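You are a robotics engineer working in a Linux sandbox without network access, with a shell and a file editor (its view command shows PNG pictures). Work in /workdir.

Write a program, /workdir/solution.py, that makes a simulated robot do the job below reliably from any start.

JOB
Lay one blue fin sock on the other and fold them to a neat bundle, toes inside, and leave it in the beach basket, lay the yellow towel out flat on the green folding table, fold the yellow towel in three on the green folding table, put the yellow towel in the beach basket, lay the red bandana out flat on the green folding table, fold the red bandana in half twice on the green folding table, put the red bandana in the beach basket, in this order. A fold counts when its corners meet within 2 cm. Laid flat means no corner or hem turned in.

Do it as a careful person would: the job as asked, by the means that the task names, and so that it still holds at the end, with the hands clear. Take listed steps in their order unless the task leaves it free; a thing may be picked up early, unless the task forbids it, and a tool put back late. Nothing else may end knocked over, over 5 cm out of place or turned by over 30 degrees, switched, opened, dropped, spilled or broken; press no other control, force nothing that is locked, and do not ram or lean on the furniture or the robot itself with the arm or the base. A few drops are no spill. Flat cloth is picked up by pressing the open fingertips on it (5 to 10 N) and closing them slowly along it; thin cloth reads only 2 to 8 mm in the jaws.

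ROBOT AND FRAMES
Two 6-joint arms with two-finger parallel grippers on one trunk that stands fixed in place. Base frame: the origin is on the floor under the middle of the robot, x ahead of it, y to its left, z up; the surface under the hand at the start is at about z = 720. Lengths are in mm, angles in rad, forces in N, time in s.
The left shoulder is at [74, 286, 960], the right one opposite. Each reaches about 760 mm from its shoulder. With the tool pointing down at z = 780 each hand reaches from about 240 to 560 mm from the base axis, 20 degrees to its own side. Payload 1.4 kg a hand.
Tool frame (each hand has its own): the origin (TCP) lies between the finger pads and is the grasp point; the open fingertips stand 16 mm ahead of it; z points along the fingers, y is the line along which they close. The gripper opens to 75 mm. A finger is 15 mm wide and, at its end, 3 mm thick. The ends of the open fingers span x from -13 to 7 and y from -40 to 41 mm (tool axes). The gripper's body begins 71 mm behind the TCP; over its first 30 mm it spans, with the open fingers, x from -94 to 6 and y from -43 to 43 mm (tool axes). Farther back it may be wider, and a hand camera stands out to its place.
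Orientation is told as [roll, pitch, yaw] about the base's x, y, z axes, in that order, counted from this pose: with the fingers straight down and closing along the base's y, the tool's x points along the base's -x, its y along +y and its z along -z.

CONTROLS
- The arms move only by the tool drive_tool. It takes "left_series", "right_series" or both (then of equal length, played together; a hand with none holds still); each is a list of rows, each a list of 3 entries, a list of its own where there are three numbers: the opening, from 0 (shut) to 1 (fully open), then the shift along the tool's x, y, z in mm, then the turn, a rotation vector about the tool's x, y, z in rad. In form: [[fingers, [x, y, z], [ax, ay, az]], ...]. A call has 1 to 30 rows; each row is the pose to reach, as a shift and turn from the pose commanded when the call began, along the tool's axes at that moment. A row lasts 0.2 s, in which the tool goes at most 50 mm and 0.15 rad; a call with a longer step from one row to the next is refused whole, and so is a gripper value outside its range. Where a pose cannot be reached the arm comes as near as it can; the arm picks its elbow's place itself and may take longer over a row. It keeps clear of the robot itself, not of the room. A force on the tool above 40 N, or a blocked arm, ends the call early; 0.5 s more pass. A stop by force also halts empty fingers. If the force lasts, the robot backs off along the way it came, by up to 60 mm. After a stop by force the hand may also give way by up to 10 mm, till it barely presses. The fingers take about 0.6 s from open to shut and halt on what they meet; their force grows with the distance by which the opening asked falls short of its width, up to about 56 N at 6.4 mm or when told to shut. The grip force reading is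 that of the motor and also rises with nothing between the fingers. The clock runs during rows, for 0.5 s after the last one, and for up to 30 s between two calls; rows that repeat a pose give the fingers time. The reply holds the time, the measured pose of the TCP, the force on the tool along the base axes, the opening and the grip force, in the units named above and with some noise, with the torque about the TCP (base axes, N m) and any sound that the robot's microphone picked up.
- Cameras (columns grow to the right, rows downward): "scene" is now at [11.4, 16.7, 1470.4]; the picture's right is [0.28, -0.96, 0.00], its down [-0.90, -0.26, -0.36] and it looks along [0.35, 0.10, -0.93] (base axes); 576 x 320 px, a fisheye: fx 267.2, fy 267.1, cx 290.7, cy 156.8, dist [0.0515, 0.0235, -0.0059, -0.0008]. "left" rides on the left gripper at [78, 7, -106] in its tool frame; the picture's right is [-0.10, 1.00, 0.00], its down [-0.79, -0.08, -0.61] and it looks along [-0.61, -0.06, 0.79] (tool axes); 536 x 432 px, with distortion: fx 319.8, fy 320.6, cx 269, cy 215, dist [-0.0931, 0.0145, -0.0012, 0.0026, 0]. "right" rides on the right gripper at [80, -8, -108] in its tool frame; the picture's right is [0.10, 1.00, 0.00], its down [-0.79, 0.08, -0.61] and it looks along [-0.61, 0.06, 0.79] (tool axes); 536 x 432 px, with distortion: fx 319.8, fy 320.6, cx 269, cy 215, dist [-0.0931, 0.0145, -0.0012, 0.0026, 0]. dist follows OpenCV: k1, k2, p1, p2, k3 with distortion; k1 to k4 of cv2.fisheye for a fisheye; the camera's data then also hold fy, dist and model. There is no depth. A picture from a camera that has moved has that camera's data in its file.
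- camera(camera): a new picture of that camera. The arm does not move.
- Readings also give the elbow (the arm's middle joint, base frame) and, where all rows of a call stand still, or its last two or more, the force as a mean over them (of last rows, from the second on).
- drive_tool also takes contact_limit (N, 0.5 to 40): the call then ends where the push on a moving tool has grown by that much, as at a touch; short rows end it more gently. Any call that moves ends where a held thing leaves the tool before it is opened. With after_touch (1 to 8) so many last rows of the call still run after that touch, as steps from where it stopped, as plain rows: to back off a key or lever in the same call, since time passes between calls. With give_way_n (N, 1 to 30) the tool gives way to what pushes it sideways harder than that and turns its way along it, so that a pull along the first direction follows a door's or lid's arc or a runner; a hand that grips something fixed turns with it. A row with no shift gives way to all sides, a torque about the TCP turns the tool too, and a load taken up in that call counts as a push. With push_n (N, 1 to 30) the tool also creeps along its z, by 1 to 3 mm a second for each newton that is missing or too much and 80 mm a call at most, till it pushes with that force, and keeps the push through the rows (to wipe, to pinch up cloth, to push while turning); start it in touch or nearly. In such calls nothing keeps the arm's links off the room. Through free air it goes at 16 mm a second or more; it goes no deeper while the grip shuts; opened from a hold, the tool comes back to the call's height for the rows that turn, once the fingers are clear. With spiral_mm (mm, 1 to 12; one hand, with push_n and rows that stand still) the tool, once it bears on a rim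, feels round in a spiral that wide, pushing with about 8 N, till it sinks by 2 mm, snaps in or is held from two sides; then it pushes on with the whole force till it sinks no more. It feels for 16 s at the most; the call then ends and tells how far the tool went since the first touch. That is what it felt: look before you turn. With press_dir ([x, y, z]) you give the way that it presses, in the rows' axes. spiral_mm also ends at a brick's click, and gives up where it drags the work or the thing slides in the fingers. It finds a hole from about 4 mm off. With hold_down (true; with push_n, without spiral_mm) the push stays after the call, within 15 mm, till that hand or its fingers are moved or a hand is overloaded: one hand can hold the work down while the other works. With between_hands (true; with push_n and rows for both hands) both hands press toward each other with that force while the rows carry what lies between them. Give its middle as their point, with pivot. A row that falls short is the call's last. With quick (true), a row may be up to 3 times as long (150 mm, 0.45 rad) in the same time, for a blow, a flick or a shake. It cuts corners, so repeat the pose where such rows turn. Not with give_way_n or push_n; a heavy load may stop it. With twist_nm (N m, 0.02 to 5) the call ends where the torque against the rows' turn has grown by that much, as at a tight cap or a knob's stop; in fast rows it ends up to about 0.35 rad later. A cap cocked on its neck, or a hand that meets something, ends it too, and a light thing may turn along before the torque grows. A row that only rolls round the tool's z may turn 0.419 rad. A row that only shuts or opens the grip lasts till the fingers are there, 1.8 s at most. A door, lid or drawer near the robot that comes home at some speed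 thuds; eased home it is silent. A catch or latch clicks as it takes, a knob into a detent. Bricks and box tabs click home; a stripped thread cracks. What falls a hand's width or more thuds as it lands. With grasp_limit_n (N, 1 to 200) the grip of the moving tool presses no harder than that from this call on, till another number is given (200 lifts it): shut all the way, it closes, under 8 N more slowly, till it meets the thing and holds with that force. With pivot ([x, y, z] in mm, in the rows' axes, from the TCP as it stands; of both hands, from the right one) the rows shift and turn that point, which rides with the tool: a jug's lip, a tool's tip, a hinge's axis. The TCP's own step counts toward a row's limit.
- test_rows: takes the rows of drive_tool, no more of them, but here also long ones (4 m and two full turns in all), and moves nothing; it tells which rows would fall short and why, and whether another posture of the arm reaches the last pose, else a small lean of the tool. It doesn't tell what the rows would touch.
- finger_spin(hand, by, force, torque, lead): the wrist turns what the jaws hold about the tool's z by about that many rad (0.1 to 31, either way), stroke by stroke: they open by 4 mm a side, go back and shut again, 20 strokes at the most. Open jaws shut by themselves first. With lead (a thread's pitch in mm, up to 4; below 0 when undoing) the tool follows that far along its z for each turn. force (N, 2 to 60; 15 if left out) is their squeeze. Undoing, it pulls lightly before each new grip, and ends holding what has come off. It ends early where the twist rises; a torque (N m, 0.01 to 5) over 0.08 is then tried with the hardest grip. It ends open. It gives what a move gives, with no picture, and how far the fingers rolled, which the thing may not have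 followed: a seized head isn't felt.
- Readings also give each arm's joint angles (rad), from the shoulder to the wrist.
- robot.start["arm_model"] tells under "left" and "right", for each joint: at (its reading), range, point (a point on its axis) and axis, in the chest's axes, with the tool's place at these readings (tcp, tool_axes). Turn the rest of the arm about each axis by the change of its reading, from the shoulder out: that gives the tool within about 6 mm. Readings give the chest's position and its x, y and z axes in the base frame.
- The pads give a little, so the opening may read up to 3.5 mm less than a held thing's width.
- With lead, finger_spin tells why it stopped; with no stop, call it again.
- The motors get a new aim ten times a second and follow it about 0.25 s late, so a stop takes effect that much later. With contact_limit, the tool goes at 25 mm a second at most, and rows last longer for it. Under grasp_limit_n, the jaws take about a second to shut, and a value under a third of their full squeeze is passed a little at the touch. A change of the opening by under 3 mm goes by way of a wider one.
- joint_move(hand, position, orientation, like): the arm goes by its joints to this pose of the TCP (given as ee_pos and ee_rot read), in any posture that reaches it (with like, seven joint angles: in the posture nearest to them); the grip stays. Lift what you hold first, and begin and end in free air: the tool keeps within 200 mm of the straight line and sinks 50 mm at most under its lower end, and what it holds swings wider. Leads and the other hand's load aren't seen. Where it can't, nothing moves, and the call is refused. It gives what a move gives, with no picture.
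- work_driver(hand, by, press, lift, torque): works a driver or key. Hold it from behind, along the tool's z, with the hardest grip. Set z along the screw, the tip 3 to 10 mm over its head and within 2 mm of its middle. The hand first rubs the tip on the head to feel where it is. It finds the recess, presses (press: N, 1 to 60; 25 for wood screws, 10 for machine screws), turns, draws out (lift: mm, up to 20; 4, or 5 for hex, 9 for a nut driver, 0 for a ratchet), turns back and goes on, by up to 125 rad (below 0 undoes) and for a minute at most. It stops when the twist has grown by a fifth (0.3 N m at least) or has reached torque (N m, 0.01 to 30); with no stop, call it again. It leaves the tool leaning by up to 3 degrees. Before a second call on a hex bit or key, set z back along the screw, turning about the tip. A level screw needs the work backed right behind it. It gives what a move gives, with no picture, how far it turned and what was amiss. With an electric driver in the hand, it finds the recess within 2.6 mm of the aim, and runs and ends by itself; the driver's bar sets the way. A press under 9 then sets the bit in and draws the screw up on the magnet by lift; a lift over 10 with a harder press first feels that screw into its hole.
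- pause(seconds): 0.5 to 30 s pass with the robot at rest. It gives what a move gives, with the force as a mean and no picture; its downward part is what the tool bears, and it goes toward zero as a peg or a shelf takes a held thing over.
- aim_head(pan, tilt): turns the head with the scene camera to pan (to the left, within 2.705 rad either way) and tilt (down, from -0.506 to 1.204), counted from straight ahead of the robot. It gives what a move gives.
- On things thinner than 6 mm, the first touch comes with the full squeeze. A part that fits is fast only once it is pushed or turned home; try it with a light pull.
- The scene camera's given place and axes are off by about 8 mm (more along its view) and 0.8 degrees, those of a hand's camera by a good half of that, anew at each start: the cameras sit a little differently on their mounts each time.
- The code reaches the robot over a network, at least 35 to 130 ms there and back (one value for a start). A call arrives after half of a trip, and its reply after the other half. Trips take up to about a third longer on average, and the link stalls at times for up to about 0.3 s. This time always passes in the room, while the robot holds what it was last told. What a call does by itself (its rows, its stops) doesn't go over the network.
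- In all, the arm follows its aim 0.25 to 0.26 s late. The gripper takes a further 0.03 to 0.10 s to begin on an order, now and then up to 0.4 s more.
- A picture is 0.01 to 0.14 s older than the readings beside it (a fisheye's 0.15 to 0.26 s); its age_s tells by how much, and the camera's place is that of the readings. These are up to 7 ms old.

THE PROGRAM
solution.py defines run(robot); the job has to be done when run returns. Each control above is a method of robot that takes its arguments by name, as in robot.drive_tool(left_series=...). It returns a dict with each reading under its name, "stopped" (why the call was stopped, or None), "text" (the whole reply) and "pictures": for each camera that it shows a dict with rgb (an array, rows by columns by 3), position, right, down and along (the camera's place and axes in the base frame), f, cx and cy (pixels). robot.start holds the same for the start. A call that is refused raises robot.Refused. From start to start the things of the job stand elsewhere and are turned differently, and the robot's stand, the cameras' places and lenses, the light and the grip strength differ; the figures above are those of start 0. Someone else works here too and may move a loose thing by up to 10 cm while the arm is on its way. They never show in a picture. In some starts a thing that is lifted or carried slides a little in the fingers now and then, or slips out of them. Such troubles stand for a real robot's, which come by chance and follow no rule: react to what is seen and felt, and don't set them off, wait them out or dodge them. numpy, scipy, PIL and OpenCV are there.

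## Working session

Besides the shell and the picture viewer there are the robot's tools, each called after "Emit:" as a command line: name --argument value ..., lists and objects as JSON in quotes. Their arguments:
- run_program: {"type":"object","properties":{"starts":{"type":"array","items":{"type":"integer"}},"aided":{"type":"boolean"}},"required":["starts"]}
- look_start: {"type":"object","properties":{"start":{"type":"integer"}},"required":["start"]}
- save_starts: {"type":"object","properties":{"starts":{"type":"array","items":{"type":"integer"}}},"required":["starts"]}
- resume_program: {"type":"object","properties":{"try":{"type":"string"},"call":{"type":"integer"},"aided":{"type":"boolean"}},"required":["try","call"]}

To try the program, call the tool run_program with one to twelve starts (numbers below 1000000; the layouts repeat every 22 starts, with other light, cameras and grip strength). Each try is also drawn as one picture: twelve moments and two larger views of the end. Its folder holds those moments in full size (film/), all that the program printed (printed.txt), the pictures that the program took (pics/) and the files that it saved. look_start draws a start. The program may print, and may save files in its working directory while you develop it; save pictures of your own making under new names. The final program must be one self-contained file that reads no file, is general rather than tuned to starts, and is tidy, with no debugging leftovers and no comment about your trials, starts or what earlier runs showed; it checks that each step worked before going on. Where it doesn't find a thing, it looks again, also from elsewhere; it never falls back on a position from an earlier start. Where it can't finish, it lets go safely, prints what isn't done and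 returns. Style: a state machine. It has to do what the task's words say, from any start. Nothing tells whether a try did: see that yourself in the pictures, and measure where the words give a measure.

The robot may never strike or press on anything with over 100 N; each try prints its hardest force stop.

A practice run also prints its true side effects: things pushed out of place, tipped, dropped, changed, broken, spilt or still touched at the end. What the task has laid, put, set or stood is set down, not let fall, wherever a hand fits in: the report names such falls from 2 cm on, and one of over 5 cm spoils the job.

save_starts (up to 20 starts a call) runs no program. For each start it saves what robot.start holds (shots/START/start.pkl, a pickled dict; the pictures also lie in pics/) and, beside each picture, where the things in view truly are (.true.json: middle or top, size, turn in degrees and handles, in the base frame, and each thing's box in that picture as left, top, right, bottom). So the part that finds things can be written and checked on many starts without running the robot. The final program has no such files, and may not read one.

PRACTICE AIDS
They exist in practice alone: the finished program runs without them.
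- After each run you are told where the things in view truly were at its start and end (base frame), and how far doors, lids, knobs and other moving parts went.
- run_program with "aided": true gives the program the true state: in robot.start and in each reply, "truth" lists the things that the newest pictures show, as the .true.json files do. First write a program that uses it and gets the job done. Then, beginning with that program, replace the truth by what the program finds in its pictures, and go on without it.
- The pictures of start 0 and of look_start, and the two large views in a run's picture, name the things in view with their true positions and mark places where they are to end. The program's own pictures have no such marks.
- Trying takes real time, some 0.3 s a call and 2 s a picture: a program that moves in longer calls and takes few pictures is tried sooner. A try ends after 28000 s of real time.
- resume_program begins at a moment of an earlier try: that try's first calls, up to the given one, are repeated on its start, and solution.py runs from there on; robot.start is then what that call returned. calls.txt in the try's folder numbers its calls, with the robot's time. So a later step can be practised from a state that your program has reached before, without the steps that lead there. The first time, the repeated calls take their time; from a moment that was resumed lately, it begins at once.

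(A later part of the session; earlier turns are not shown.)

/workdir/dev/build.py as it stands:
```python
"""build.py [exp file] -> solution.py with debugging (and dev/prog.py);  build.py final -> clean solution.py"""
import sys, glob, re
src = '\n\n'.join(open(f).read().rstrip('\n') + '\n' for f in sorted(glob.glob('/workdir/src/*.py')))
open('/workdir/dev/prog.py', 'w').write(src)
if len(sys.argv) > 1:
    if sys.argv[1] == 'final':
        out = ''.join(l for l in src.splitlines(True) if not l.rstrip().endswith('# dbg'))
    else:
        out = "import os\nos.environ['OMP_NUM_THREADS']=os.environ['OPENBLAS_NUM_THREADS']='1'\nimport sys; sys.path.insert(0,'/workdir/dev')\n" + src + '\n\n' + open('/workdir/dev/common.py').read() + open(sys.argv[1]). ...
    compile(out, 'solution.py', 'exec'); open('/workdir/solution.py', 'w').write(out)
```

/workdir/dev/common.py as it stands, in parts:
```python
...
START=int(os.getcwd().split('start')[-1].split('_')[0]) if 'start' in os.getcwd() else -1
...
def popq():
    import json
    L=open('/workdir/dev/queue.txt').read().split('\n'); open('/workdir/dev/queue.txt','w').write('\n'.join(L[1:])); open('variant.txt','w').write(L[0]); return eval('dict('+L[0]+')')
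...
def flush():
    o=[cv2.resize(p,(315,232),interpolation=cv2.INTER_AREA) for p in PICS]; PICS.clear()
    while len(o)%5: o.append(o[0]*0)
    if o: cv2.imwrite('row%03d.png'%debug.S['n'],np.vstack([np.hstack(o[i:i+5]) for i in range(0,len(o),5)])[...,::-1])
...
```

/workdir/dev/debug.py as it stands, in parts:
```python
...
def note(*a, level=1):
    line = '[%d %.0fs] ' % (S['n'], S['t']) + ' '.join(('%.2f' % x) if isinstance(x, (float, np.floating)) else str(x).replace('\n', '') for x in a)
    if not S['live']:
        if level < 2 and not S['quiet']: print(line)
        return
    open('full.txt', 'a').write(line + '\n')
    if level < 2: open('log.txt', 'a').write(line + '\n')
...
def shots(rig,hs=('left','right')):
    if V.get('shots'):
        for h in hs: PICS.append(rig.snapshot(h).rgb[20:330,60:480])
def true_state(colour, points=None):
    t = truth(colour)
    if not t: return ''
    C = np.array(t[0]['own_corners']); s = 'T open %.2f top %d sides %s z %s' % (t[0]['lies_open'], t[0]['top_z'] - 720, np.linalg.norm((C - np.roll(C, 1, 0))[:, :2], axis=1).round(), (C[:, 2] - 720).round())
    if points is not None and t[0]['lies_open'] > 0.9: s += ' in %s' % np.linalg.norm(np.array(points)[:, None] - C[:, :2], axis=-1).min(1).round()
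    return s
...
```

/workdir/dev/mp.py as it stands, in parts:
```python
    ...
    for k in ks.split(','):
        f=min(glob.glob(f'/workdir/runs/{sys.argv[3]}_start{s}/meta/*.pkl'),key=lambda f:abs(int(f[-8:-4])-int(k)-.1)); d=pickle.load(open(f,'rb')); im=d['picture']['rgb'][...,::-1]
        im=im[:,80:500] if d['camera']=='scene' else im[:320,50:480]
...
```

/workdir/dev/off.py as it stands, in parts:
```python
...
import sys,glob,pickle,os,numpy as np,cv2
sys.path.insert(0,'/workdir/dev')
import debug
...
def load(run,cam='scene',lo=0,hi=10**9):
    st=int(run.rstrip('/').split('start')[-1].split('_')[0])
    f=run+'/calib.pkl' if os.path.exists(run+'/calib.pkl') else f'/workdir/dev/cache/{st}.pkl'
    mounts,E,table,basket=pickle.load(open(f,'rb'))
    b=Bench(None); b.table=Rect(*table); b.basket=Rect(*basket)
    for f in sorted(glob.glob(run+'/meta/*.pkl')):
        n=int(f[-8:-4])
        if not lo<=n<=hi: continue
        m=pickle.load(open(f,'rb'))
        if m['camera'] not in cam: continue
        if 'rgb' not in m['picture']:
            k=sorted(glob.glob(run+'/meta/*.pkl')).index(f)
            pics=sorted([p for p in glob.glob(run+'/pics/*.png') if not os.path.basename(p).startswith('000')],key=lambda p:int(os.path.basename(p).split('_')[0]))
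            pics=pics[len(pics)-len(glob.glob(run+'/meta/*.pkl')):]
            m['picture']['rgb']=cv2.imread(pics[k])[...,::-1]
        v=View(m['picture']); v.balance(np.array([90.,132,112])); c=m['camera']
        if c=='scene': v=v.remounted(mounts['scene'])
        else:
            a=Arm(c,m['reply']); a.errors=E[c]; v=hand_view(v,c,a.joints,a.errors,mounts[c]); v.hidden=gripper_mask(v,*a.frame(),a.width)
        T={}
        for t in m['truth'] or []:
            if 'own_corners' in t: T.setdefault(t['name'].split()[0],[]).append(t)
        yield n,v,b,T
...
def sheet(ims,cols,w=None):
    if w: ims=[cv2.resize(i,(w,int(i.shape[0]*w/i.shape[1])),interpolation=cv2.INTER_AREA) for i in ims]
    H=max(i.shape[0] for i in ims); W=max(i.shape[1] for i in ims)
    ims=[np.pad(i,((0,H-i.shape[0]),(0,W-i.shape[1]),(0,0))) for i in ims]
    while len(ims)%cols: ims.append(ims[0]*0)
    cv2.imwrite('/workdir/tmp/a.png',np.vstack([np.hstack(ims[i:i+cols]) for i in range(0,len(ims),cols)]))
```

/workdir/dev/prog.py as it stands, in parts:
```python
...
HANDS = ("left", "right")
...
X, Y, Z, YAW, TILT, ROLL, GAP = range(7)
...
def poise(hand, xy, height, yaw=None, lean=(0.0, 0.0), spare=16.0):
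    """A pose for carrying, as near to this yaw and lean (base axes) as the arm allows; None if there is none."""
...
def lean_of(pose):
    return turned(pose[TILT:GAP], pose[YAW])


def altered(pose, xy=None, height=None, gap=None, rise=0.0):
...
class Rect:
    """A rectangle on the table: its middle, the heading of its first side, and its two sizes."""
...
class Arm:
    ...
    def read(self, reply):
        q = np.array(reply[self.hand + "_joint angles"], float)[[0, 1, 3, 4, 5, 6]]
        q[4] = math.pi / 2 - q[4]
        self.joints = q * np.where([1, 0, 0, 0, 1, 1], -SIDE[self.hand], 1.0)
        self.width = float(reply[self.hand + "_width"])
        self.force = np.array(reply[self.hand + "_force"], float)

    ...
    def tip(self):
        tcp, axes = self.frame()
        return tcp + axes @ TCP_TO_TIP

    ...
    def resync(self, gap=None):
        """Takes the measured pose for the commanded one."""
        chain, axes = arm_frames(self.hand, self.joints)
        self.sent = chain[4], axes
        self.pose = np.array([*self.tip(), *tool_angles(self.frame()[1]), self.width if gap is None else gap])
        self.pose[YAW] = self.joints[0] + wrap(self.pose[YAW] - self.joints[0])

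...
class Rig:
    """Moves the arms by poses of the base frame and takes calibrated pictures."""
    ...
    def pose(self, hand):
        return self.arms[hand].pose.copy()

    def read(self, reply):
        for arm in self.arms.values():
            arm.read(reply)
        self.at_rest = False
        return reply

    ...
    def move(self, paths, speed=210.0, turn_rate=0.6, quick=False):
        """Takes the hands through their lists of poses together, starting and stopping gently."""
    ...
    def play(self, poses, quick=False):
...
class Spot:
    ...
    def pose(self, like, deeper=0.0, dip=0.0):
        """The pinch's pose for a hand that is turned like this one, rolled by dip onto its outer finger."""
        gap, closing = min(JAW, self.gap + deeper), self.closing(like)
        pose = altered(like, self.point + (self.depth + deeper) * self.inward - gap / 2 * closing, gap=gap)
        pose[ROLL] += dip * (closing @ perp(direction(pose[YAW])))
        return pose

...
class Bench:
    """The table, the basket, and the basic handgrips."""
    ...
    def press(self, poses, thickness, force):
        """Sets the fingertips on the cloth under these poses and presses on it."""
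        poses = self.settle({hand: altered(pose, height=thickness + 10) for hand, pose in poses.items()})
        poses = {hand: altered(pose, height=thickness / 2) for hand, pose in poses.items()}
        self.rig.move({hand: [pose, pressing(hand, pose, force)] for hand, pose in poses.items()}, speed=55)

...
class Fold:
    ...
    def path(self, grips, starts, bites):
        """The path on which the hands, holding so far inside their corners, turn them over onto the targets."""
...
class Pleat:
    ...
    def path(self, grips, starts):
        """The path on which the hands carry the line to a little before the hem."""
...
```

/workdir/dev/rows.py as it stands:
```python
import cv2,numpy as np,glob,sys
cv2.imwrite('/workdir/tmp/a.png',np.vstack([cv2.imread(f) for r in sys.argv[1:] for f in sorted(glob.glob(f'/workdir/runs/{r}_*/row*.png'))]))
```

```bash
cd /workdir && sed -n 1,205p src/c_rig.py; sed -n 1,97p src/j_socks.py
```

```text
# ---------------------------------------------------------------- the robot

ROW_TIME = 0.2
HEAD_TILT = 1.1
# What shut jaws read at most when they caught nothing, and after a cloth has slipped out of them.
EMPTY, EMPTIED = 0.35, 1.45


class Slid(Setback):
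    """A move was stopped because some cloth left the fingers, though they still hold some."""


def true_frame(hand, joints, errors):
    """The TCP and tool axes of an arm with these errors: six joint offsets (mrad), a base shift (mm)."""
    chain, axes = arm_frames(hand, joints + errors[:6] / 1000)
    return chain[4] + errors[6:], axes


class Arm:
    """What is known of one arm: its command, its readings and its calibration."""

    def __init__(self, hand, reply):
        self.hand = hand
        self.errors = np.zeros(9)
        self.anchored, self.slipped = False, False
        self.read(reply)
        self.resync()

    def read(self, reply):
        q = np.array(reply[self.hand + "_joint angles"], float)[[0, 1, 3, 4, 5, 6]]
        q[4] = math.pi / 2 - q[4]
        self.joints = q * np.where([1, 0, 0, 0, 1, 1], -SIDE[self.hand], 1.0)
        self.width = float(reply[self.hand + "_width"])
        self.force = np.array(reply[self.hand + "_force"], float)

    def frame(self):
        """The true TCP and tool axes, as far as they are known."""
        return true_frame(self.hand, self.joints, self.errors)

    def tip(self):
        tcp, axes = self.frame()
        return tcp + axes @ TCP_TO_TIP

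    def holds(self):
        return self.pose[GAP] < 1 and self.width > (EMPTIED if self.slipped else EMPTY)

    def resync(self, gap=None):
        """Takes the measured pose for the commanded one."""
        chain, axes = arm_frames(self.hand, self.joints)
        self.sent = chain[4], axes
        self.pose = np.array([*self.tip(), *tool_angles(self.frame()[1]), self.width if gap is None else gap])
        self.pose[YAW] = self.joints[0] + wrap(self.pose[YAW] - self.joints[0])

    def joints_for(self, pose):
        return solve_arm(self.hand, pose - np.r_[self.errors[6:], np.zeros(4)])[0] - self.errors[:6] / 1000

    def command_for(self, pose):
        """The TCP and tool axes to command so that the hand truly takes this pose."""
        chain, axes = arm_frames(self.hand, self.joints_for(pose))
        return chain[4], axes

    def leaned_into_reach(self, pose):
        """The pose, turned and tilted as little as is needed to keep the arm off its limits."""
        pose, twist = altered(pose), self.joints_for(pose)[5]
        pose[YAW] += twist - np.clip(twist, -2.0, 2.0)
        for change in sorted(np.arange(-0.6, 1.2, 0.02), key=abs):
            trial = leaned(self.hand, pose, change)
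            q = self.joints_for(trial)
            if q[2] > ELBOW_CRANK + 0.3 and abs(q[3]) < 1.5 and plate_gap(self.hand, q) > 8:
                return trial
        raise Setback(f"the {self.hand} arm cannot reach {np.round(pose[:3])}")

    def row_for(self, pose):
        (origin, start), (tcp, axes) = self.sent, self.command_for(pose)
        return [float(np.clip(pose[GAP], 0.0, JAW) / JAW), (start.T @ (tcp - origin)).tolist(),
                Rotation.from_matrix(start.T @ axes).as_rotvec().tolist()]


def hand_view(view, hand, joints, errors, mount):
    """A hand camera's view, put where an arm with these errors really holds it."""
    (read, read_axes), (true, true_axes) = arm_frames(hand, joints), true_frame(hand, joints, errors)
    view = view.remounted(mount)
    turn = true_axes @ read_axes.T
    view.origin, view.axes = true + turn @ (view.origin - read[4]), turn @ view.axes
    return view


class Rig:
    """Moves the arms by poses of the base frame and takes calibrated pictures."""

    def __init__(self, robot):
        self.robot = robot
        self.arms = {hand: Arm(hand, robot.start) for hand in HANDS}
        self.mounts = {name: np.zeros(6) for name in ("scene",) + HANDS}
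        self.table_colours = {name: np.array([90.0, 132.0, 112.0]) for name in self.mounts}
        self.pan, self.clashes, self.at_rest = None, 0, False

    def pose(self, hand):
        return self.arms[hand].pose.copy()

    def read(self, reply):
        for arm in self.arms.values():
            arm.read(reply)
        self.at_rest = False
        return reply

    def rest(self):
        """Lets the robot come to rest, since a picture taken straight after a move still shows it on its way."""
        if not self.at_rest:
            self.read(self.robot.pause(seconds=0.5))
            self.at_rest = True

    def move(self, paths, speed=210.0, turn_rate=0.6, quick=False):
        """Takes the hands through their lists of poses together, starting and stopping gently."""
        if any(path is None or any(pose is None for pose in path) for path in paths.values()):
            raise Setback("a part of the way is out of reach")
        paths = {hand: np.atleast_2d(np.array(path, float)) for hand, path in paths.items()}
        legs = max(len(path) for path in paths.values())
        paths = {hand: np.vstack([self.pose(hand), path] + [path[-1]] * (legs - len(path)))
                 for hand, path in paths.items()}
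        steps = np.array([np.diff(path, axis=0) for path in paths.values()])
        spans = np.maximum.reduce([np.linalg.norm(steps[..., :3], axis=-1) / speed,
                                   np.linalg.norm(steps[..., YAW:GAP], axis=-1) / turn_rate,
                                   abs(steps[..., GAP]) / min(speed, 110.0)]).max(0)
        clock = np.r_[0, np.cumsum(np.maximum(spans, 1e-3))]
        count = math.ceil(clock[-1] / ROW_TIME)
        limit = 3.0 if quick else 1.0
        while True:
            pace = np.r_[0.5, np.ones(count - 1), 0.5] if count > 1 else np.ones(1)
            times = clock[-1] * np.cumsum(pace) / pace.sum()
            poses = {hand: [self.arms[hand].leaned_into_reach(np.array([np.interp(t, clock, c) for c in path.T]))
                            for t in times] for hand, path in paths.items()}
            excess = max(max(self.step_sizes(hand, poses[hand])) for hand in poses) / limit
            if excess < 1:
                break
            if count > 150:
                raise Setback("the way is not smooth enough to follow")
            count = math.ceil(count * min(excess, 1.5))
        for part in np.array_split(np.arange(len(times)), math.ceil(len(times) / 30)):
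            try:
                self.play({hand: [poses[hand][i] for i in part] for hand in poses}, quick)
            except Slid:
                lags = sum(dist(np.array(poses[hand])[part, :3], self.pose(hand)[:3]) for hand in poses)
                rest = {hand: poses[hand][part[lags.argmin()]:] for hand in poses}
                return self.move(rest, speed, turn_rate, quick)

    def sweep(self, paths):
        """Takes the hands swiftly through their poses, one to a row wherever a row goes so far."""
        steps = np.max([self.step_sizes(hand, path) for hand, path in paths.items()], axis=0)
        marks = np.concatenate([i + np.linspace(0, 1, math.ceil(step / 2.95) + 1)[1:] for i, step in enumerate(steps)])
        note("sweep", steps, level=2)  # dbg
        self.play({hand: list(np.transpose([np.interp(marks, range(len(path) + 1), column)
                                            for column in np.vstack([self.pose(hand), path]).T]))
                   for hand, path in paths.items()}, quick=True)

    def step_sizes(self, hand, poses):
        """The steps to and between these poses, as shares of what one row may take."""
        arm = self.arms[hand]
        frames = [arm.sent] + [arm.command_for(pose) for pose in poses]
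        return [max(dist(a[0], b[0]) / 49.0, np.linalg.norm(cv2.Rodrigues(a[1].T @ b[1])[0]) / 0.14)
                for a, b in zip(frames, frames[1:])]

    def play(self, poses, quick=False):
        rows = {hand + "_series": [self.arms[hand].row_for(pose) for pose in poses[hand]] for hand in poses}
        try:
            reply = self.read(self.robot.drive_tool(**rows, **({"quick": True} if quick else {})))
        except self.robot.Refused as refusal:
            raise Setback(f"a move was refused: {refusal}") from None
        trouble = reply["stopped"] or ("out of reach" if "out of reach" in reply["text"] else None)
        for hand, path in poses.items():
            arm = self.arms[hand]
            arm.pose, arm.sent = path[-1], arm.command_for(path[-1])
            if trouble:
                arm.resync(path[-1][GAP])
                arm.anchored = False
                arm.slipped |= "left the tool" in trouble and f"{hand} hand" in trouble
            arm.slipped &= path[-1][GAP] < 1
            note("   ", hand[0], np.round(path[-1], 2), "off", np.round(arm.tip() - path[-1][:3]), "F", arm.force, "w", arm.width, level=2)  # dbg
        self.clashes += "the other arm" in reply["text"]
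        if trouble and "left the tool" in trouble and all(self.arms[hand].holds() for hand in poses):
            raise Slid("the cloth slid in the fingers")
        arrived = all(dist(self.arms[hand].tip(), path[-1][:3]) < 28 for hand, path in poses.items())
        if trouble and not (arrived and ("blocked" in trouble or "out of reach" in trouble)):
            raise Setback(f"a move fell short: {trouble}")

    def anchor(self, hand):
        """Commands the present pose outright, since rows only ever count from the last command."""
        arm = self.arms[hand]
        if not arm.anchored:
            tcp, axes = arm.sent
            angles = Rotation.from_matrix(axes @ FINGERS_DOWN).as_euler("xyz")
            try:
                self.read(self.robot.joint_move(hand=hand, position=tcp.tolist(), orientation=angles.tolist()))
                arm.anchored = True
            except self.robot.Refused:
                arm.resync(arm.pose[GAP])
            note("anchor", hand, arm.anchored, arm.tip() - arm.pose[:3])  # dbg

    def snapshot(self, camera):
        """A picture with the camera's place as the robot tells it."""
        self.rest()
        view = View(self.robot.camera(camera=camera)["pictures"][camera])
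        self.table_colours[camera] = view.balance(self.table_colours[camera])
        return view

# ---------------------------------------------------------------- socks: handling

# The ways of a hand that carries a sock's end, and that folds it over: share of the stroke, and height.
FOLD_ARC = ((0.12, 30), (0.35, 55), (0.6, 55), (0.85, 28), (1.0, 8))
CARRY_ARC = ((0.0, 0.4), (0.25, 1.0), (0.8, 1.0), (1.0, 0.5), (1.0, 0.0))


def end_among(cells, like):
    """The tip of the strip of cloth that covers these cells about where that spot lies."""
    close = cells[dist(cells, like.point) < dist(cells, like.point).min() + 70]
    tip = close[close @ like.inward < (close @ like.inward).min() + 35].mean(0)
    inward = unit(unit(cells[dist(cells, tip) < 90].mean(0) - tip) + like.inward)
    return Spot(tip + ((close - tip) @ inward).min() * inward, inward, like.depth, like.slack)
# Where the socks go: so far ahead of the basket's middle, and aside from it.
NOOK = (128.0, -66.0)


class SockHandler(Handler):
    """Pairs and folds the socks and puts them away."""

    def __init__(self, bench):
        super().__init__(bench, SOCKS)
        self.lower = None

    def lone_sock(self, mask):
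        """One whole sock out of the mask, parted from the other where they merely touch."""
        chart = self.chart
        for waist in np.array([1, 12, 22, 30]) / chart.step:
            patches = [Patch(chart, grown(core, 1.2 * waist) & mask) for core in pieces(shrunk(mask, waist), 2000 / chart.step**2)]
            single = [patch for patch in patches if Sock.shown_by(patch)]
            if single:
                return Sock(max(single, key=lambda patch: patch.real.mean()))
        raise Setback("no sock lies flat by itself")

    def look(self):
        """Finds the sock that is to lie below, and tells those ends of the other that do not lie on it yet."""
        patches = self.find()
        chart, mask = self.chart, np.any([patch.mask for patch in patches], axis=0)
        self.lower = self.lower or self.lone_sock(mask)
        upper, self.lower = sorted(self.lower.pair(chart, mask), key=lambda sock: sock.centre @ (self.lower.foot + self.lower.leg))
        beside = shrunk(mask & ~chart.polygon(self.lower.outline), 11 / chart.step)
        cells, astray = chart.grid[grown(beside, 11 / chart.step)], {}
        for index, end in enumerate(upper.ends()):
            if (dist(cells, end.point) < 75).sum() * chart.step**2 > 1000:
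                astray[index] = end_among(cells, end)
        show("socks", chart, [upper.outline, self.lower.outline], [[s.point for s in astray.values()], [s.point + 40 * s.inward for s in astray.values()]], "blue")  # dbg
        note("SOCKS", [round(p.area) for p in patches], dist(upper.toe, self.lower.toe), dist(upper.cuff, self.lower.cuff), list(astray))  # dbg
        return astray

    def awkwardness(self, shift):
        """How hard it is to get at both ends of the lower sock once it is shifted so."""
        spots = [spot.shifted(shift) for spot in self.lower.ends()]
        grips = [one_hand_grip(spot) if spot.point[0] > self.bench.near + 20 else None for spot in spots]
        return sum(100.0 if grip is None else grip.cost + max(0.0, 260 - grip.spot.point[0]) / 100
                   for grip in grips) + 0.6 * shift.any()

    def carry_end(self, spot, goal, height):
        """Takes a sock by the end at this spot, so high over the table, to lie as the goal does."""
        turn, plans = wrap(heading(goal.inward) - heading(spot.inward)), []
        for hand in HANDS:
            for cost, pose in spot.options(hand):
                start, end = spot.point + spot.depth * spot.inward, goal.point + (spot.depth - 6) * goal.inward
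                path = [poise(hand, start + share * (end - start) + 0.35 * up**2 * (height - 15) * goal.inward, 14 + up * height,
                              pose[YAW] + share * turn, lean_of(pose)) for share, up in CARRY_ARC]
                if all(step is not None for step in path):
                    strain = max(abs(path[-1][YAW] - pose[YAW] - turn), dist(lean_of(path[-1]), 0))
                    plans.append((Grip(hand, spot, pose, cost + strain), path))
        if not plans:
            raise Setback("the socks lie out of reach")
        grip, path = min(plans, key=lambda plan: plan[0].cost)
        self.take({grip.hand: grip}, 1.0)
        self.rig.move({grip.hand: path}, speed=130)
        self.check_held([grip.hand])
        self.bench.smooth_out({grip.hand: -goal.inward}, sweep=25)

    def stack(self):
        """Draws the lower sock into reach if need be, else lays the other's cuff on its cuff, else toe on toe."""
        astray = self.look()
        if not astray:
            return DONE
        cuff = self.lower.ends()[1]
        shift = min((run * unit(cuff.point - self.lower.centre) for run in range(0, 240, 30)), key=self.awkwardness)
        if shift.any() and len(astray) == 2:
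            self.carry_end(cuff, cuff.shifted(shift), 0.0)
        else:
            self.carry_end(astray[max(astray)], self.lower.ends()[max(astray)], 120.0)
        return AGAIN

    def turn_over(self, spot, target, level):
        """Folds the end at this spot over, so that its tip comes to lie at the target, on cloth this high."""
        way = unit(target - spot.point)
        turn = 2 * wrap(heading(way) - heading(spot.inward))
        onward = turned(spot.inward, turn)
        grip = one_hand_grip(spot)
        if grip is None:
            raise Setback("the socks lie out of reach")
        hand = grip.hand
```

```bash
cd /workdir && sed -n 160,212p src/a_geometry.py; dev/ev 082 5 . | grep -v "anchor\|STATE.*setback" | awk '!/not in view/ || !s++' | tail -22 | cut -c1-150; echo; dev/ev 082 16 . | grep -v "anchor\|STATE.*setback" | head -24 | cut -c1-150
```

```text
def within_reach(hand, pose, spare=12.0):
    """Whether the arm takes this pose clear of its joint stops, its own plate and the table."""
    q, left_over = solve_arm(hand, pose)
    if left_over < spare or not (abs(q[0]) < 2.3 and -1.2 < q[1] < 1.95 and q[2] < 2.92
                                 and abs(q[3]) < 1.42 and abs(q[4]) < 1.3 and abs(q[5]) < 1.95):
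        return False
    balls = arm_balls(hand, q)[2:len(TOOL_BALLS)]
    margin = 13 + np.clip((dist(pose[:2], ARM_BASE[hand]) - 480) / 3, 0, 25)
    return bool(plate_gap(hand, q) > margin and (balls[:, 2] - balls[:, 3] > TABLE_Z + 8).all())


def balls_gap(a, b):
    """The least distance between two sets of balls, or between each two of two rows of such sets."""
    a, b = a[..., :, None, :], b[..., None, :, :]
    return (dist(a[..., :3], b[..., :3]) - a[..., 3] - b[..., 3]).min((-1, -2))


def pose_balls(hand, pose):
    return arm_balls(hand, solve_arm(hand, pose)[0])


def arms_gap(poses):
    """The distance between the two arms at these poses."""
    return balls_gap(*(pose_balls(hand, poses[hand]) for hand in HANDS))


def outward(hand, xy):
    """The heading from the arm's base to a point."""
    return heading(np.asarray(xy[:2], float) - ARM_BASE[hand])


def stance(hand, xy, height, yaw=None, tilt=0.0, gap=0.0, max_tilt=2.1, min_tilt=-0.4, spare=16.0):
    """The pose at this height over the table that leans most nearly by tilt; None if there is none."""
    yaw = outward(hand, xy) if yaw is None else yaw
    leans = tilt + 0.1 * np.array(sorted(range(-12, 22), key=abs))
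    for lean in leans[(leans <= max(max_tilt, tilt)) & (leans >= min(min_tilt, tilt))]:
        pose = np.array([xy[0], xy[1], TABLE_Z + height, yaw, lean, 0.0, gap])
        if within_reach(hand, pose, spare):
            return pose
    return None


def leaned(hand, pose, lean):
    """The pose with the fingers leaning further away from the arm's base."""
    pose = np.array(pose, float)
    pose[TILT:GAP] += lean * direction(outward(hand, pose) - pose[YAW])
    return pose


LEANS = 0.08 * np.array(sorted(range(-6, 28), key=abs))


[170] pair 1.28 1.66 [1.03 0.45] [[482  195  -0.87 0  -0.7 ] [451  -149  1.39 0  0.18]]
[178] PINCH towel 0 0.04 [[478 197] -0.0 0.0 3.9 3.6 #0:8 [454 -150] 0.0 0.0 4.2 4.2 #3:60]
[185] taut 360.10 [3.1 #0:13 4.1 #3:98] length 380 297 flip [1 1] [-1.6 1.6]
[194] FLAT [-88 -0 -97 -10] [3 0 1 23] 4.43 T open 0.81 top 40 sides [361 295 415 176] z [10 3 3 26]
[194] slide [365.71 -29.91] [459.07 1.38] 1.60 5270 [[442 46 374 67] [370 -194 621 26]]
[203] pair 1.13 1.80 [0.92 1.11] [[336  179  -0.12 0  1.43] [239  -52  2.61 0.6  -0.51]]
[211] PINCH towel 0 0.04 [[333 181] 0.26 0.0 3.7 3.7 #1:3 [231 -39] -0.52 0.6 2.6 2.5 #0:9]
[217] taut 263.59 [3.3 #1:16 2.2 #0:7] length 484 483 flip [0 0] [1.3 2.1]
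[222] lay 437 [0.94 480 0.9 442]
[228] FLAT [-5 -2 -25 -5] [-2 -0 2 7] 16.07 T open 0.99 top 23 sides [499 265 483 300] z [8 7 3 4] in [4 4 5 25]
[228] stroke left [672 169] [0.99 0.12] 0 [281 120]
[236] FLAT [-16 -5 -16 -12] [-3 1 -0 4] 2.05 T open 0.96 top 12 sides [481 287 482 291] z [9 10 3 4] in [1 2 9 8]
[236] stroke right [677 -49] [1 0.06] 25 [300 -73]
[244] FLAT [-16 -3 -13 -11] [1 -1 1 3] 3.14 T open 0.97 top 16 sides [474 289 486 294] z [10 10 3 4] in [11 3 5 3]
[244] STATE lay the towel out flat DONE
[245] QUAD 0 [514 45] -3.04 [484 284 481 292] [1 3 0 -1] 3.34 T [[-12 290 10] [-3 1 10] [-489 -4 3] [-486 290 4]] top 16
[245] FLAT [-16 -3 -13 -11] [0 -1 1 3] 3.34 T open 0.97 top 16 sides [474 289 486 294] z [10 10 3 4] in [11 3 5 3]
[245] fold 0 0.52
[253] PINCH towel 0 0.04 [[578 176] 0.0 0.5 6.3 6.2 #2:157 [602 -66] 0.52 0.6 4.6 3.6 #3:169]
[273] SETBACK the towel is not in view
[507] LEFT [fold the towel in three put the towel in the basket lay the out flat fold the bandana in half fold the bandana in half again put the banda
[508] real 1773.81

[19] shift right [341 -364] [299 -518] [363 -454]
[26] PINCH 0 0.04 [[341 -364] 0.0 0.0 11.3 9.0 #0:30]
[32] STATE make room for the towel DONE
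[33] single 0.24 right [611.9 -550.88 0.03 0.6 ]
[40] PINCH towel 0 0.04 [[612 -532] 0.0 0.6 6.9 6.4 #1:13]
[50] pair 0.13 0.13 [0.41 0.45] [[502  31  -0.83 0.2  -0.47] [373  -247  0.81 0  0.76]]
[58] PINCH towel 0 0.04 [[494 14] -0.26 0.2 4.1 4.1 #2:27 [369 -244] 0.0 0.0 4.8 4.7 #1:65]
[69] taut 413.50 [3.9 #2:25 4.1 #1:46] length 372 215 flip [1 1] [-1.3 1.6]
[74] lay 235 [0.93 -218]
[79] lay 235 [0.93 -212 0.05 -209]
[88] pair 0.73 0.73 [0.45 0.45] [[420  225  1.3  0  0.01] [412  -34  1.66 0  -0.09]]
[96] PINCH towel 0 0.04 [[417 226] 0.26 0.0 0.2 0.2 #3:21 [413 -34] -0.0 0.0 4.1 3.8 #0:85]
[103] PINCH towel 6 0.10 [[417 226] 0.26 0.0 1.6 0.0 #3:20]
[110] PINCH towel 10 0.17 [[420 226] 0.26 0.0 0.0 0.0 #3:23]
[117] PINCH towel 18 0 [[425 226] 0.26 0.0 4.9 4.9 #3:11]
[123] taut 275.24 [4.9 #3:9 2.9 #0:191] length 312 352 flip [0 0] [1.3 1.6]
[132] slide [448.81 -25.21] [436.68 12.02] 1.54 5936 [[469 123 288 23] [413 -117 531 -18]]
[140] pair 4.20 4.20 [1.1 1.1] [[272  132  0.69 0  0.88] [250  -135  2.32 0.5  -0.75]]
[148] PINCH towel 0 0.04 [[270 123] -0.0 0.0 2.9 2.9 #2:5 [243 -130] 0.0 0.5 3.4 3.5 #3:8]
[153] taut 261.34 [2.2 #2:5 2.7 #3:7] length 480 478 flip [0 0] [1.5 1.6]
[158] lay 437 [0.91 477 0.89 470 0.09 239]
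[164] FLAT [-3 0 -5 -9] [-3 -1 1 6] 2.30 T open 0.99 top 13 sides [493 299 487 277] z [3 3 3 3] in [9 12 8 10]
[164] STATE lay the towel out flat DONE
[165] QUAD 0 [489 0] -3.14 [492 286 494 296] [1 6 -3 -1] 2.13 T [[-481 292 3] [-484 -7 3] [3 10 3] [12 287 3]] top 13
```

```bash
cd /workdir && F=full dev/ev 082 5 '^\[(25[3-9]|26[0-4]) ' | cut -c1-150; sed -n 254,266p runs/082_start5/calls.txt | cut -c1-200;  dev/ev 082 16 . | grep -v "anchor\|STATE.*setback" | sed -n 26,34p | cut -c1-150; cat dev/pk.py; ls runs/082_start5/meta | awk '$1>"0244" && $1<"0275"' | tr '\n' ' '; ls runs/082_start16/meta | awk '$1>"0164" && $1<"0200"' | tr '\n' ' '
```

```text
[253] l [552.67 173.73 734 -1.47 0.5 0 0 ] off [-3 1 -6] F [2.7 0.8 -0.3] w 6.20
[253] r [579.62 -55.75 734 1.15 0.6 -0 0 ] off [4 -2 -4] F [-2.6 -1.1 0.5] w 3.60
[253] PINCH towel 0 0.04 [[578 176] 0.0 0.5 6.3 6.2 #2:157 [602 -66] 0.52 0.6 4.6 3.6 #3:169]
[254] l [282.49 146.34 743 -1.47 0.5 0 0 ] off [-2 -1 3] F [-0.4 -0.1 0.2] w 6.20
[254] r [310.12 -102.34 743 1.67 0.5 -0 0 ] off [3 5 4] F [0.5 1.5 0.7] w 3.60
[256] closer left [257.9 160.95] [1.06 6.16]
[257] closer right [288.93 -121.56] [-14.2 -12.87]
[258] l [270.6 152.71 735 -1.47 0.5 0 0 ] off [4 -10 6] F [0.5 -2.5 1.3] w 6
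[258] r [277.62 -121.62 735 1.67 0.5 -0 0 ] off [10 13 6] F [0.4 3.1 -0.2] w 3.60
[259] l [256.67 151.31 735 -1.47 0.5 0 28 ] off [2 -3 3] F [0.7 0.5 0.3] w 27.30
[259] r [264.88 -122.9 735 1.67 0.5 -0 25.6 ] off [3 2 0] F [1.8 0.3 -0.2] w 26.10
[260] l [241.75 149.81 735 -1.47 0.5 0 28 ] off [2 -2 3] F [1.2 -0.3 -0.6] w 27.30
[260] r [249.96 -124.41 735 1.67 0.5 -0 25.6 ] off [-0 0 -1] F [1 0.1 -0.7] w 26.10
[261] l [256.67 151.31 780 -1.47 0.5 0 75 ] off [-5 2 -0] F [1 -0.6 -1.7] w 75
[261] r [264.88 -122.9 780 1.67 0.5 -0 75 ] off [-1 -0 -3] F [0.3 -0.5 0 ] w 75
[262] l [290.18 441.13 935 0.55 0 0 50 ] off [-1 -1 1] F [-1.2 -0.5 -1 ] w 50.30
[262] r [290.18 -441.13 935 -0.55 0 0 50 ] off [1 2 1] F [-0.3 0.7 -0.5] w 50.30
254 417.0 s drive_tool
255 418.2 s pause
256 418.3 s camera
257 418.4 s camera
258 419.9 s drive_tool
259 421.3 s drive_tool
260 422.6 s drive_tool
261 424.2 s drive_tool
262 427.6 s drive_tool
263 428.7 s pause
264 428.8 s camera
265 430.3 s drive_tool
266 431.4 s pause
[165] fold 0 0
[173] PINCH towel 0 0.04 [[566 122] 0.0 0.5 4.3 4.2 #1:139 [565 -125] 0.0 0.5 6.9 6.8 #0:135]
[193] QUAD 0 [332 -369] -3.09 [208 456 225 434] [22 60 99 -2] 81.04 T [[47 316 99] [-134 192 14] [-155 79 3] [112 195 3]] top 226
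[193] STATE fold the towel in three UNDONE
[206] single 1.12 right [373.12 -230.04 -0.31 0 ]
[213] PINCH towel 0 0.04 [[356 -201] 0.0 0.0 7.4 7.5 #2:32]
[227] slide [348.19 -438.5 ] [423.87 -79.44] 0.58 5200 [[344 -299 340 33] [408 -467 489 -68]]
[244] pair 0.11 0.11 [0.45 0.35] [[321  -166  -2.26 0.4  0.95] [370  -544  -0.86 0  -0.71]]
[247] SETBACK the towel is not where it was seen
"""pk.py width cols run start:call ... : debug pictures nearest to those calls"""
import sys,cv2,numpy as np,glob
w=int(sys.argv[1]); n=int(sys.argv[2]); out=[]
for a in sys.argv[4:]:
    s,ks=a.split(':')
    for k in ks.split(','):
        fs=sorted(glob.glob(f'/workdir/runs/{sys.argv[3]}_start{s}/dbg/*.jpg'))[::-1]; f=min(fs,key=lambda f:abs(int(f.split('/')[-1].split('_')[1])-int(k)))
        im=cv2.imread(f); H,W=im.shape[:2]
        if W>900: im=im[max(0,H-660):H-30,max(0,W//2-400):W//2+300]
        elif W>600: im=im[80:-80,50:-50]
        im=cv2.resize(im,(w,int(w*0.9)),interpolation=cv2.INTER_AREA); cv2.putText(im,s+' '+f.split('/')[-1][5:-4],(3,12),0,0.42,(255,255,255),1,cv2.LINE_AA); out.append(im)
while len(out)%n: out.append(out[0]*0)
cv2.imwrite('/workdir/tmp/a.png',np.vstack([np.hstack(out[i:i+n]) for i in range(0,len(out),n)]))
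0244.pkl 0245.pkl 0248.pkl 0249.pkl 0256.pkl 0257.pkl 0264.pkl 0267.pkl 0270.pkl 0273.pkl 0164.pkl 0165.pkl 0168.pkl 0169.pkl 0176.pkl 0177.pkl 0184.pkl 0187.pkl 0190.pkl 0193.pkl 0197.pkl 
```

```bash
cd /workdir && cat dev/mp.py; cat > dev/pp.py <<'E'
"""pp.py w cols run s:call,... raw pictures nearest to the calls (f = last film)"""
import sys; sys.path.insert(0,'/workdir/dev')
from off import *
out=[]
for a in sys.argv[4:]:
    s,ks=a.split(':'); run=f'/workdir/runs/{sys.argv[3]}_start{s}'
    M=sorted(glob.glob(run+'/meta/*.pkl')); P=sorted([p for p in glob.glob(run+'/pics/*.png') if not os.path.basename(p).startswith('000')],key=lambda p:int(os.path.basename(p).split('_')[0])); P=P[max(0,len(P)-len(M)):]
    for k in ks.split(','):
        if k=='f': im=cv2.imread(sorted(glob.glob(run+'/film/*.png'))[-1]); t=s+' end'
        else:
            i=int(np.argmin([abs(int(m[-8:-4])-int(k)) for m in M])); m=pickle.load(open(M[i],'rb'))
            im=np.ascontiguousarray(m['picture']['rgb'][...,::-1]) if 'rgb' in m['picture'] else cv2.imread(P[i]); t=s+' '+M[i][-8:-4]
        cv2.putText(im,t,(3,20),0,0.7,(255,255,255),2); out.append(im)
sheet(out,int(sys.argv[2]),int(sys.argv[1]))
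E
python3 dev/pp.py 500 3 082 5:256,264,f 16:177,184,247
```

```text
"""mp.py width cols run start:call,call ... : raw pictures nearest to those calls"""
import sys,cv2,numpy as np,glob,pickle
w=int(sys.argv[1]); n=int(sys.argv[2]); out=[]
for a in sys.argv[4:]:
    s,ks=a.split(':')
    for k in ks.split(','):
        f=min(glob.glob(f'/workdir/runs/{sys.argv[3]}_start{s}/meta/*.pkl'),key=lambda f:abs(int(f[-8:-4])-int(k)-.1)); d=pickle.load(open(f,'rb')); im=d['picture']['rgb'][...,::-1]
        im=im[:,80:500] if d['camera']=='scene' else im[:320,50:480]
        im=cv2.resize(im,(w,w*3//4),interpolation=cv2.INTER_AREA); cv2.putText(im,s+' '+f[-7:-4]+d['camera'][0],(3,12),0,0.42,(255,255,255),1,cv2.LINE_AA); out.append(im)
while len(out)%n: out.append(out[0]*0)
cv2.imwrite('/workdir/tmp/a.png',np.vstack([np.hstack(out[i:i+n]) for i in range(0,len(out),n)]))
```

View /workdir/tmp/a.png

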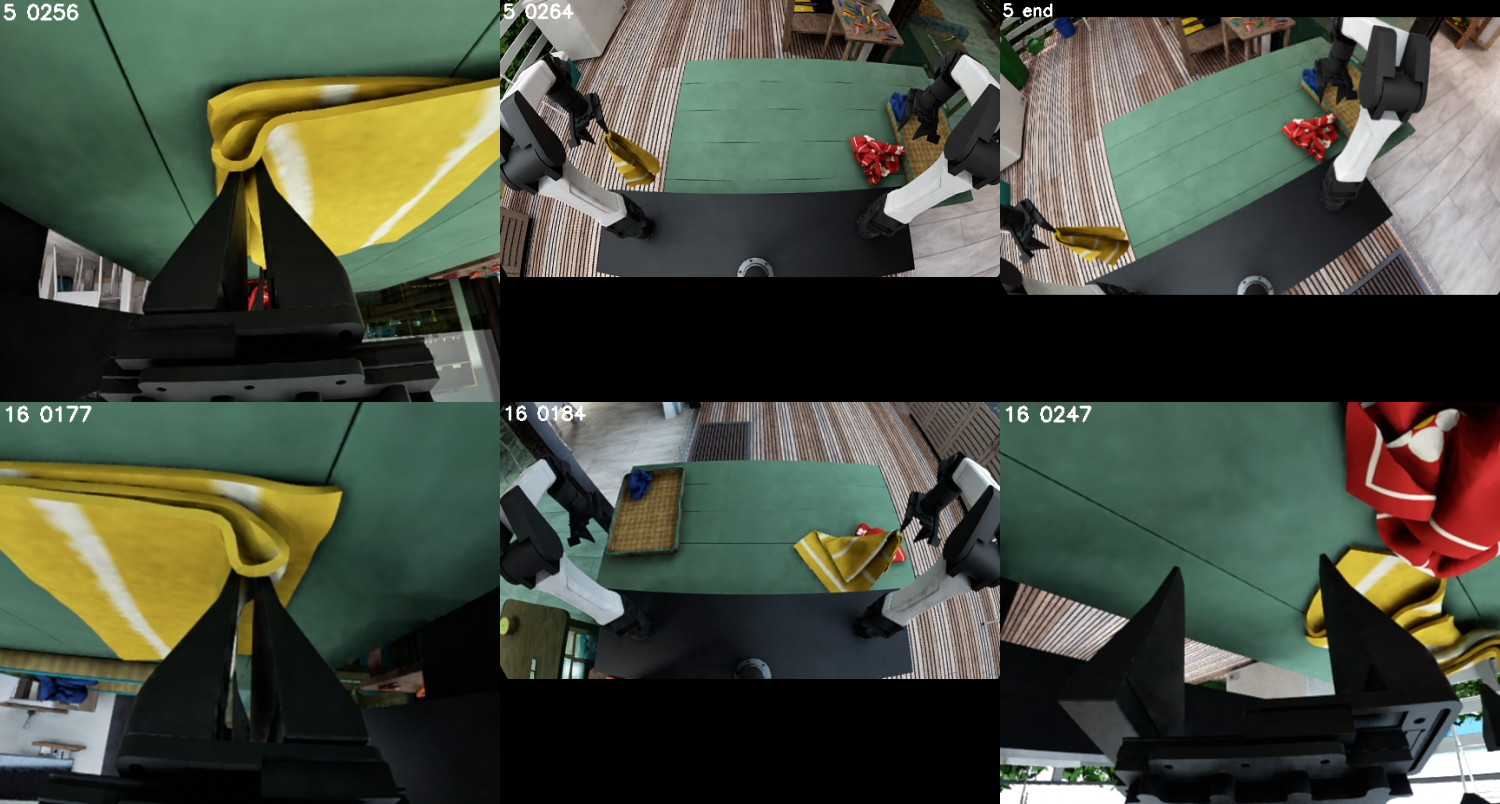

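```bash
cd /workdir && cat > dev/exp33.py <<'E'
def experiment(robot):
    V.update(popq()); b=Bench(Rig(robot)); rig=b.rig
    rig.mounts,E,b.table,b.basket=pickle.load(open(f'/workdir/dev/cache/{START}.pkl','rb')); b.table=Rect(*b.table); b.basket=Rect(*b.basket)
    for h,a in rig.arms.items(): a.errors=E[h]; a.resync()
    h,o='right','left'
    def rep(t): shots(rig,[h]); note(t,rig.arms[h].tip().round(),rig.arms[h].width,rig.arms[h].force,true_state('yellow')[:24])
    rep('start')
    P={k:rig.pose(k) for k in HANDS}
    rig.move({k:[altered(p,gap=40),altered(p,gap=75,height=90)] for k,p in P.items()},speed=80); rep('opened')
    p=rig.pose(h)
    rig.move({h:altered(p,gap=0)}); rep('shut'); rig.move({h:p})
    rig.play({h:[altered(p,rise=r) for r in (70,70,-20,-20,70,70,-20,-20,0)]},quick=True); rep('shaken')
    q=poise(o,P[h][:2]+[0,130],2,P[o][YAW],lean_of(P[o])); q[GAP]=40; rig.move({o:altered(q,height=50)}); b.press({o:q},5,10)
    for d,z in ((20,90),(50,110),(80,130)):
        rig.move({h:altered(p,p[:2]-[0,d],z)},speed=80); rep('pulled')
    rig.move({o:altered(q,height=60)}); rep('end'); flush()
E
python3 dev/build.py dev/exp33.py; echo "" > dev/queue.txt; grep -h -A1 "\] fold 0" runs/0{63,70,76,82}_*/log.txt | grep "PINCH towel" | dev/lg | sed -E 's/.*\[\[[^]]*\] [^ ]+ [^ ]+ ([0-9.]+) ([0-9.]+) #[^ ]+ \[[^]]*\] [^ ]+ [^ ]+ ([0-9.]+) ([0-9.]+).*/\1,\3/' | tr '\n' ' '
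```

```text
4.6,4.7 4.0,5.1 4.5,4.2 4.8,3.9 4.0,4.7 4.9,4.4 4.9,4.4 5.0,4.3 4.2,4.7 4.3,4.2 4.5,4.5 3.8,4.4 4.5,4.8 4.5,4.7 3.4,4.9 4.1,3.9 3.9,3.6 5.2,3.6 3.9,4.5 3.7,4.2 4.4,5.1 5.3,4.6 3.7,6.8 4.4,3.7 4.8,4.0 4.9,4.7 4.6,4.8 4.3,6.9 4.4,4.8 4.4,5.8 4.5,4.9 5.0,4.2 4.3,4.7 6.3,4.6 3.5,4.1 
```

Emit:
resume_program --try "082_start16" --call 175 --aided true

```text
start 16: the program ran to its end; ended at 342 s after 27 calls; force stops 0; side effects: beach towel is still touched; picture: runs/083_start16/film.png
truly, at the start (base frame, mm): beach basket top [523.0, 425.0, 724.0], turned 95.0 degrees; blue fin sock middle [570.0, -76.0, 723.0], its own corners (two of the hem, then the upper outer ends) [[721.0, -184.0, 726.0], [607.0, -1.0, 722.0], [384.0, -17.0, 723.0], [394.0, -92.0, 726.0]], the middle of its top edge [591.0, -97.0, 722.0], 100% lying open; blue fin sock middle [575.0, 100.0, 723.0], its own corners (two of the hem, then the upper outer ends) [[696.0, -41.0, 726.0], [630.0, 165.0, 722.0], [409.0, 203.0, 723.0], [401.0, 128.0, 726.0]], the middle of its top edge [591.0, 75.0, 722.0], 100% lying open; yellow towel middle [624.0, -412.0, 742.0], its own corners [[681.0, -444.0, 723.0], [612.0, -543.0, 723.0], [543.0, -489.0, 732.0], [724.0, -288.0, 759.0]], 26% lying open; green folding table top [450.0, -10.0, 720.0], turned 90.0 degrees; red bandana middle [321.0, -359.0, 754.0], its own corners [[296.0, -369.0, 721.0], [382.0, -233.0, 721.0], [262.0, -358.0, 721.0], [283.0, -501.0, 721.0]], 15% lying open
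truly, at the end (base frame, mm): beach basket top [524.0, 426.0, 724.0], turned 95.0 degrees; blue fin sock middle [652.0, 499.0, 738.0], its own corners (two of the hem, then the upper outer ends) [[702.0, 497.0, 725.0], [627.0, 516.0, 739.0], [615.0, 483.0, 729.0], [666.0, 470.0, 726.0]], the middle of its top edge [702.0, 491.0, 750.0], 33% lying open; blue fin sock middle [661.0, 498.0, 766.0], its own corners (two of the hem, then the upper outer ends) [[686.0, 465.0, 725.0], [667.0, 542.0, 751.0], [617.0, 503.0, 747.0], [651.0, 464.0, 750.0]], the middle of its top edge [675.0, 486.0, 786.0], 31% lying open; yellow towel middle [270.0, -85.0, 747.0], its own corners [[297.0, -244.0, 739.0], [343.0, 47.0, 743.0], [222.0, 84.0, 723.0], [168.0, -193.0, 723.0]], 33% lying open; green folding table top [450.0, -10.0, 720.0], turned 90.0 degrees; red bandana middle [360.0, -454.0, 749.0], its own corners [[375.0, -507.0, 721.0], [332.0, -345.0, 721.0], [290.0, -458.0, 733.0], [321.0, -586.0, 723.0]], 15% lying open
truly, parts that move: middle sliding door slides from 0 (shut) to 950 (open) mm: 950 at the start, 950 to 950 on the way, 950 at the end; inner sliding door slides from 0 (shut) to 1900 (open) mm: 1900 at the start, 1900 to 1900 on the way, 1900 at the end; jaw of the second pink peg turns from 0 (shut) to 17 (open) degrees: -0 at the start, -0 to -0 on the way, -0 at the end
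```

```bash
cd /workdir; dev/ev 083 16 . ; python3 dev/rows.py 083; sed -n 170,178p runs/082_start16/calls.txt | tr '\n' ' '
```

```text
[2] start [267 -125 748] 6.60 [0.2 0.7 -0.3] T open 0.37 top 42 sides
[5] opened [262 -128 804] 75 [0.2 -0.9 -1 ] T open 0.34 top 95 sides
[8] shut [262 -128 804] 5.50 [0.5 -0.1 0.7] T open 0.34 top 96 sides
[12] shaken [259 -129 804] 74.90 [0 -0.2 -0.6] T open 0.32 top 96 sides
[18] pulled [263 -148 806] 74.90 [0.1 0.6 -0.2] T open 0.31 top 98 sides
[21] pulled [264 -174 825] 74.90 [-0.3 1.4 -1.4] T open 0.33 top 117 side
[24] pulled [266 -195 847] 74.90 [0.6 4.9 -5 ] T open 0.33 top 138 side
[27] end [262 -202 845] 74.90 [-0.1 0.2 -1.5] T open 0.33 top 137 side
[27] real 741.43
170 304.0 s drive_tool 171 306.0 s drive_tool 172 307.4 s drive_tool 173 308.8 s drive_tool 174 312.6 s drive_tool 175 313.6 s pause 176 313.7 s camera 177 313.9 s camera 178 315.1 s drive_tool 
```

View /workdir/tmp/a.png

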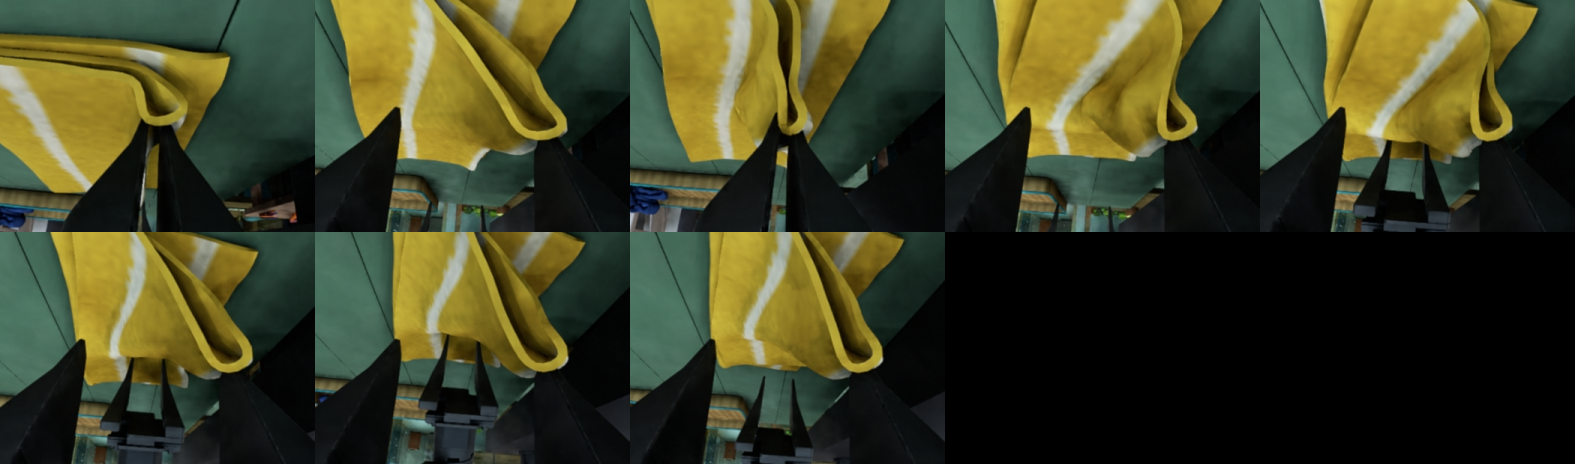

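```bash
cd /workdir && for r in runs/082_*; do grep -A2 "\] fold 0" $r/log.txt | dev/lg | grep -A1 -E "PINCH towel.* (6.8|5.8) " | sed "s|^|$r |" | cut -c1-200; done
```

```text
runs/082_start16 [173 309s] PINCH towel 0.00 0.04 [[566 122] 0.0 0.5 4.3 4.2 #1:139 [565 -125] 0.0 0.5 6.9 6.8 #0:135]
runs/082_start16 [193 332s] QUAD 0 [332 -369] -3.09 [208 456 225 434] [22 60 99 -2] 81.04 T [[47 316 99] [-134 192 14] [-155 79 3] [112 195 3]] top 226
runs/082_start23 [412 713s] PINCH towel 0.00 0.04 [[566 146] 0.0 0.5 4.4 3.5 #3:150 [571 -122] 0.0 0.5 5.8 4.3 #2:143]
runs/082_start23 [423 728s] QUAD 0 [315 -8] 3.11 [178 311 165 314] [14 2 1 8] 3.16 T [[2 1 4] [-4 295 3] [-156 313 6] [-177 21 6]] top 26
```

```bash
cd /workdir && python3 - <<'E'
s=open('dev/exp33.py').read(); i=s.index("    rig.move({k:[altered(p,gap=40)")
open('dev/exp33.py','w').write(s[:i]+'''    rig.arms[o].pose[GAP]=0
    rig.move({h:altered(P[h],gap=40,height=60),o:altered(P[o],gap=0,height=40)},speed=80); p=rig.pose(h)
    for d in (30,55,80,105,130,155):
        try: rig.move({h:altered(p,p[:2]-[0,d],60+0.3*d)},speed=60)
        except Setback as e: note(e)
        rep('pulled'); note(rig.arms[o].width,rig.arms[o].tip().round(),rig.arms[o].force)
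    flush()
''')
E
python3 dev/build.py dev/exp33.py; for r in runs/076_*; do grep -A3 "\] fold 0" $r/log.txt | dev/lg | grep -A2 -E "PINCH towel.* (6.8|5.8) " | sed "s|^|$r |" | cut -c1-200; done
```

```text
runs/076_start7 [309 550s] PINCH towel 0.00 0.04 [[552 137] 0.0 0.5 3.7 3.7 #2:143 [590 -102] 0.26 0.6 6.8 3.9 #3:151]
runs/076_start7 [323 566s] QUAD 0 [316 -13] -2.97 [167 302 178 307] [1 6 1 5] 0.71 T [[5 294 3] [-2 9 3] [-162 -2 15] [-167 292 16]] top 26
runs/076_start7 [323 566s] STATE fold the towel in three DONE
```

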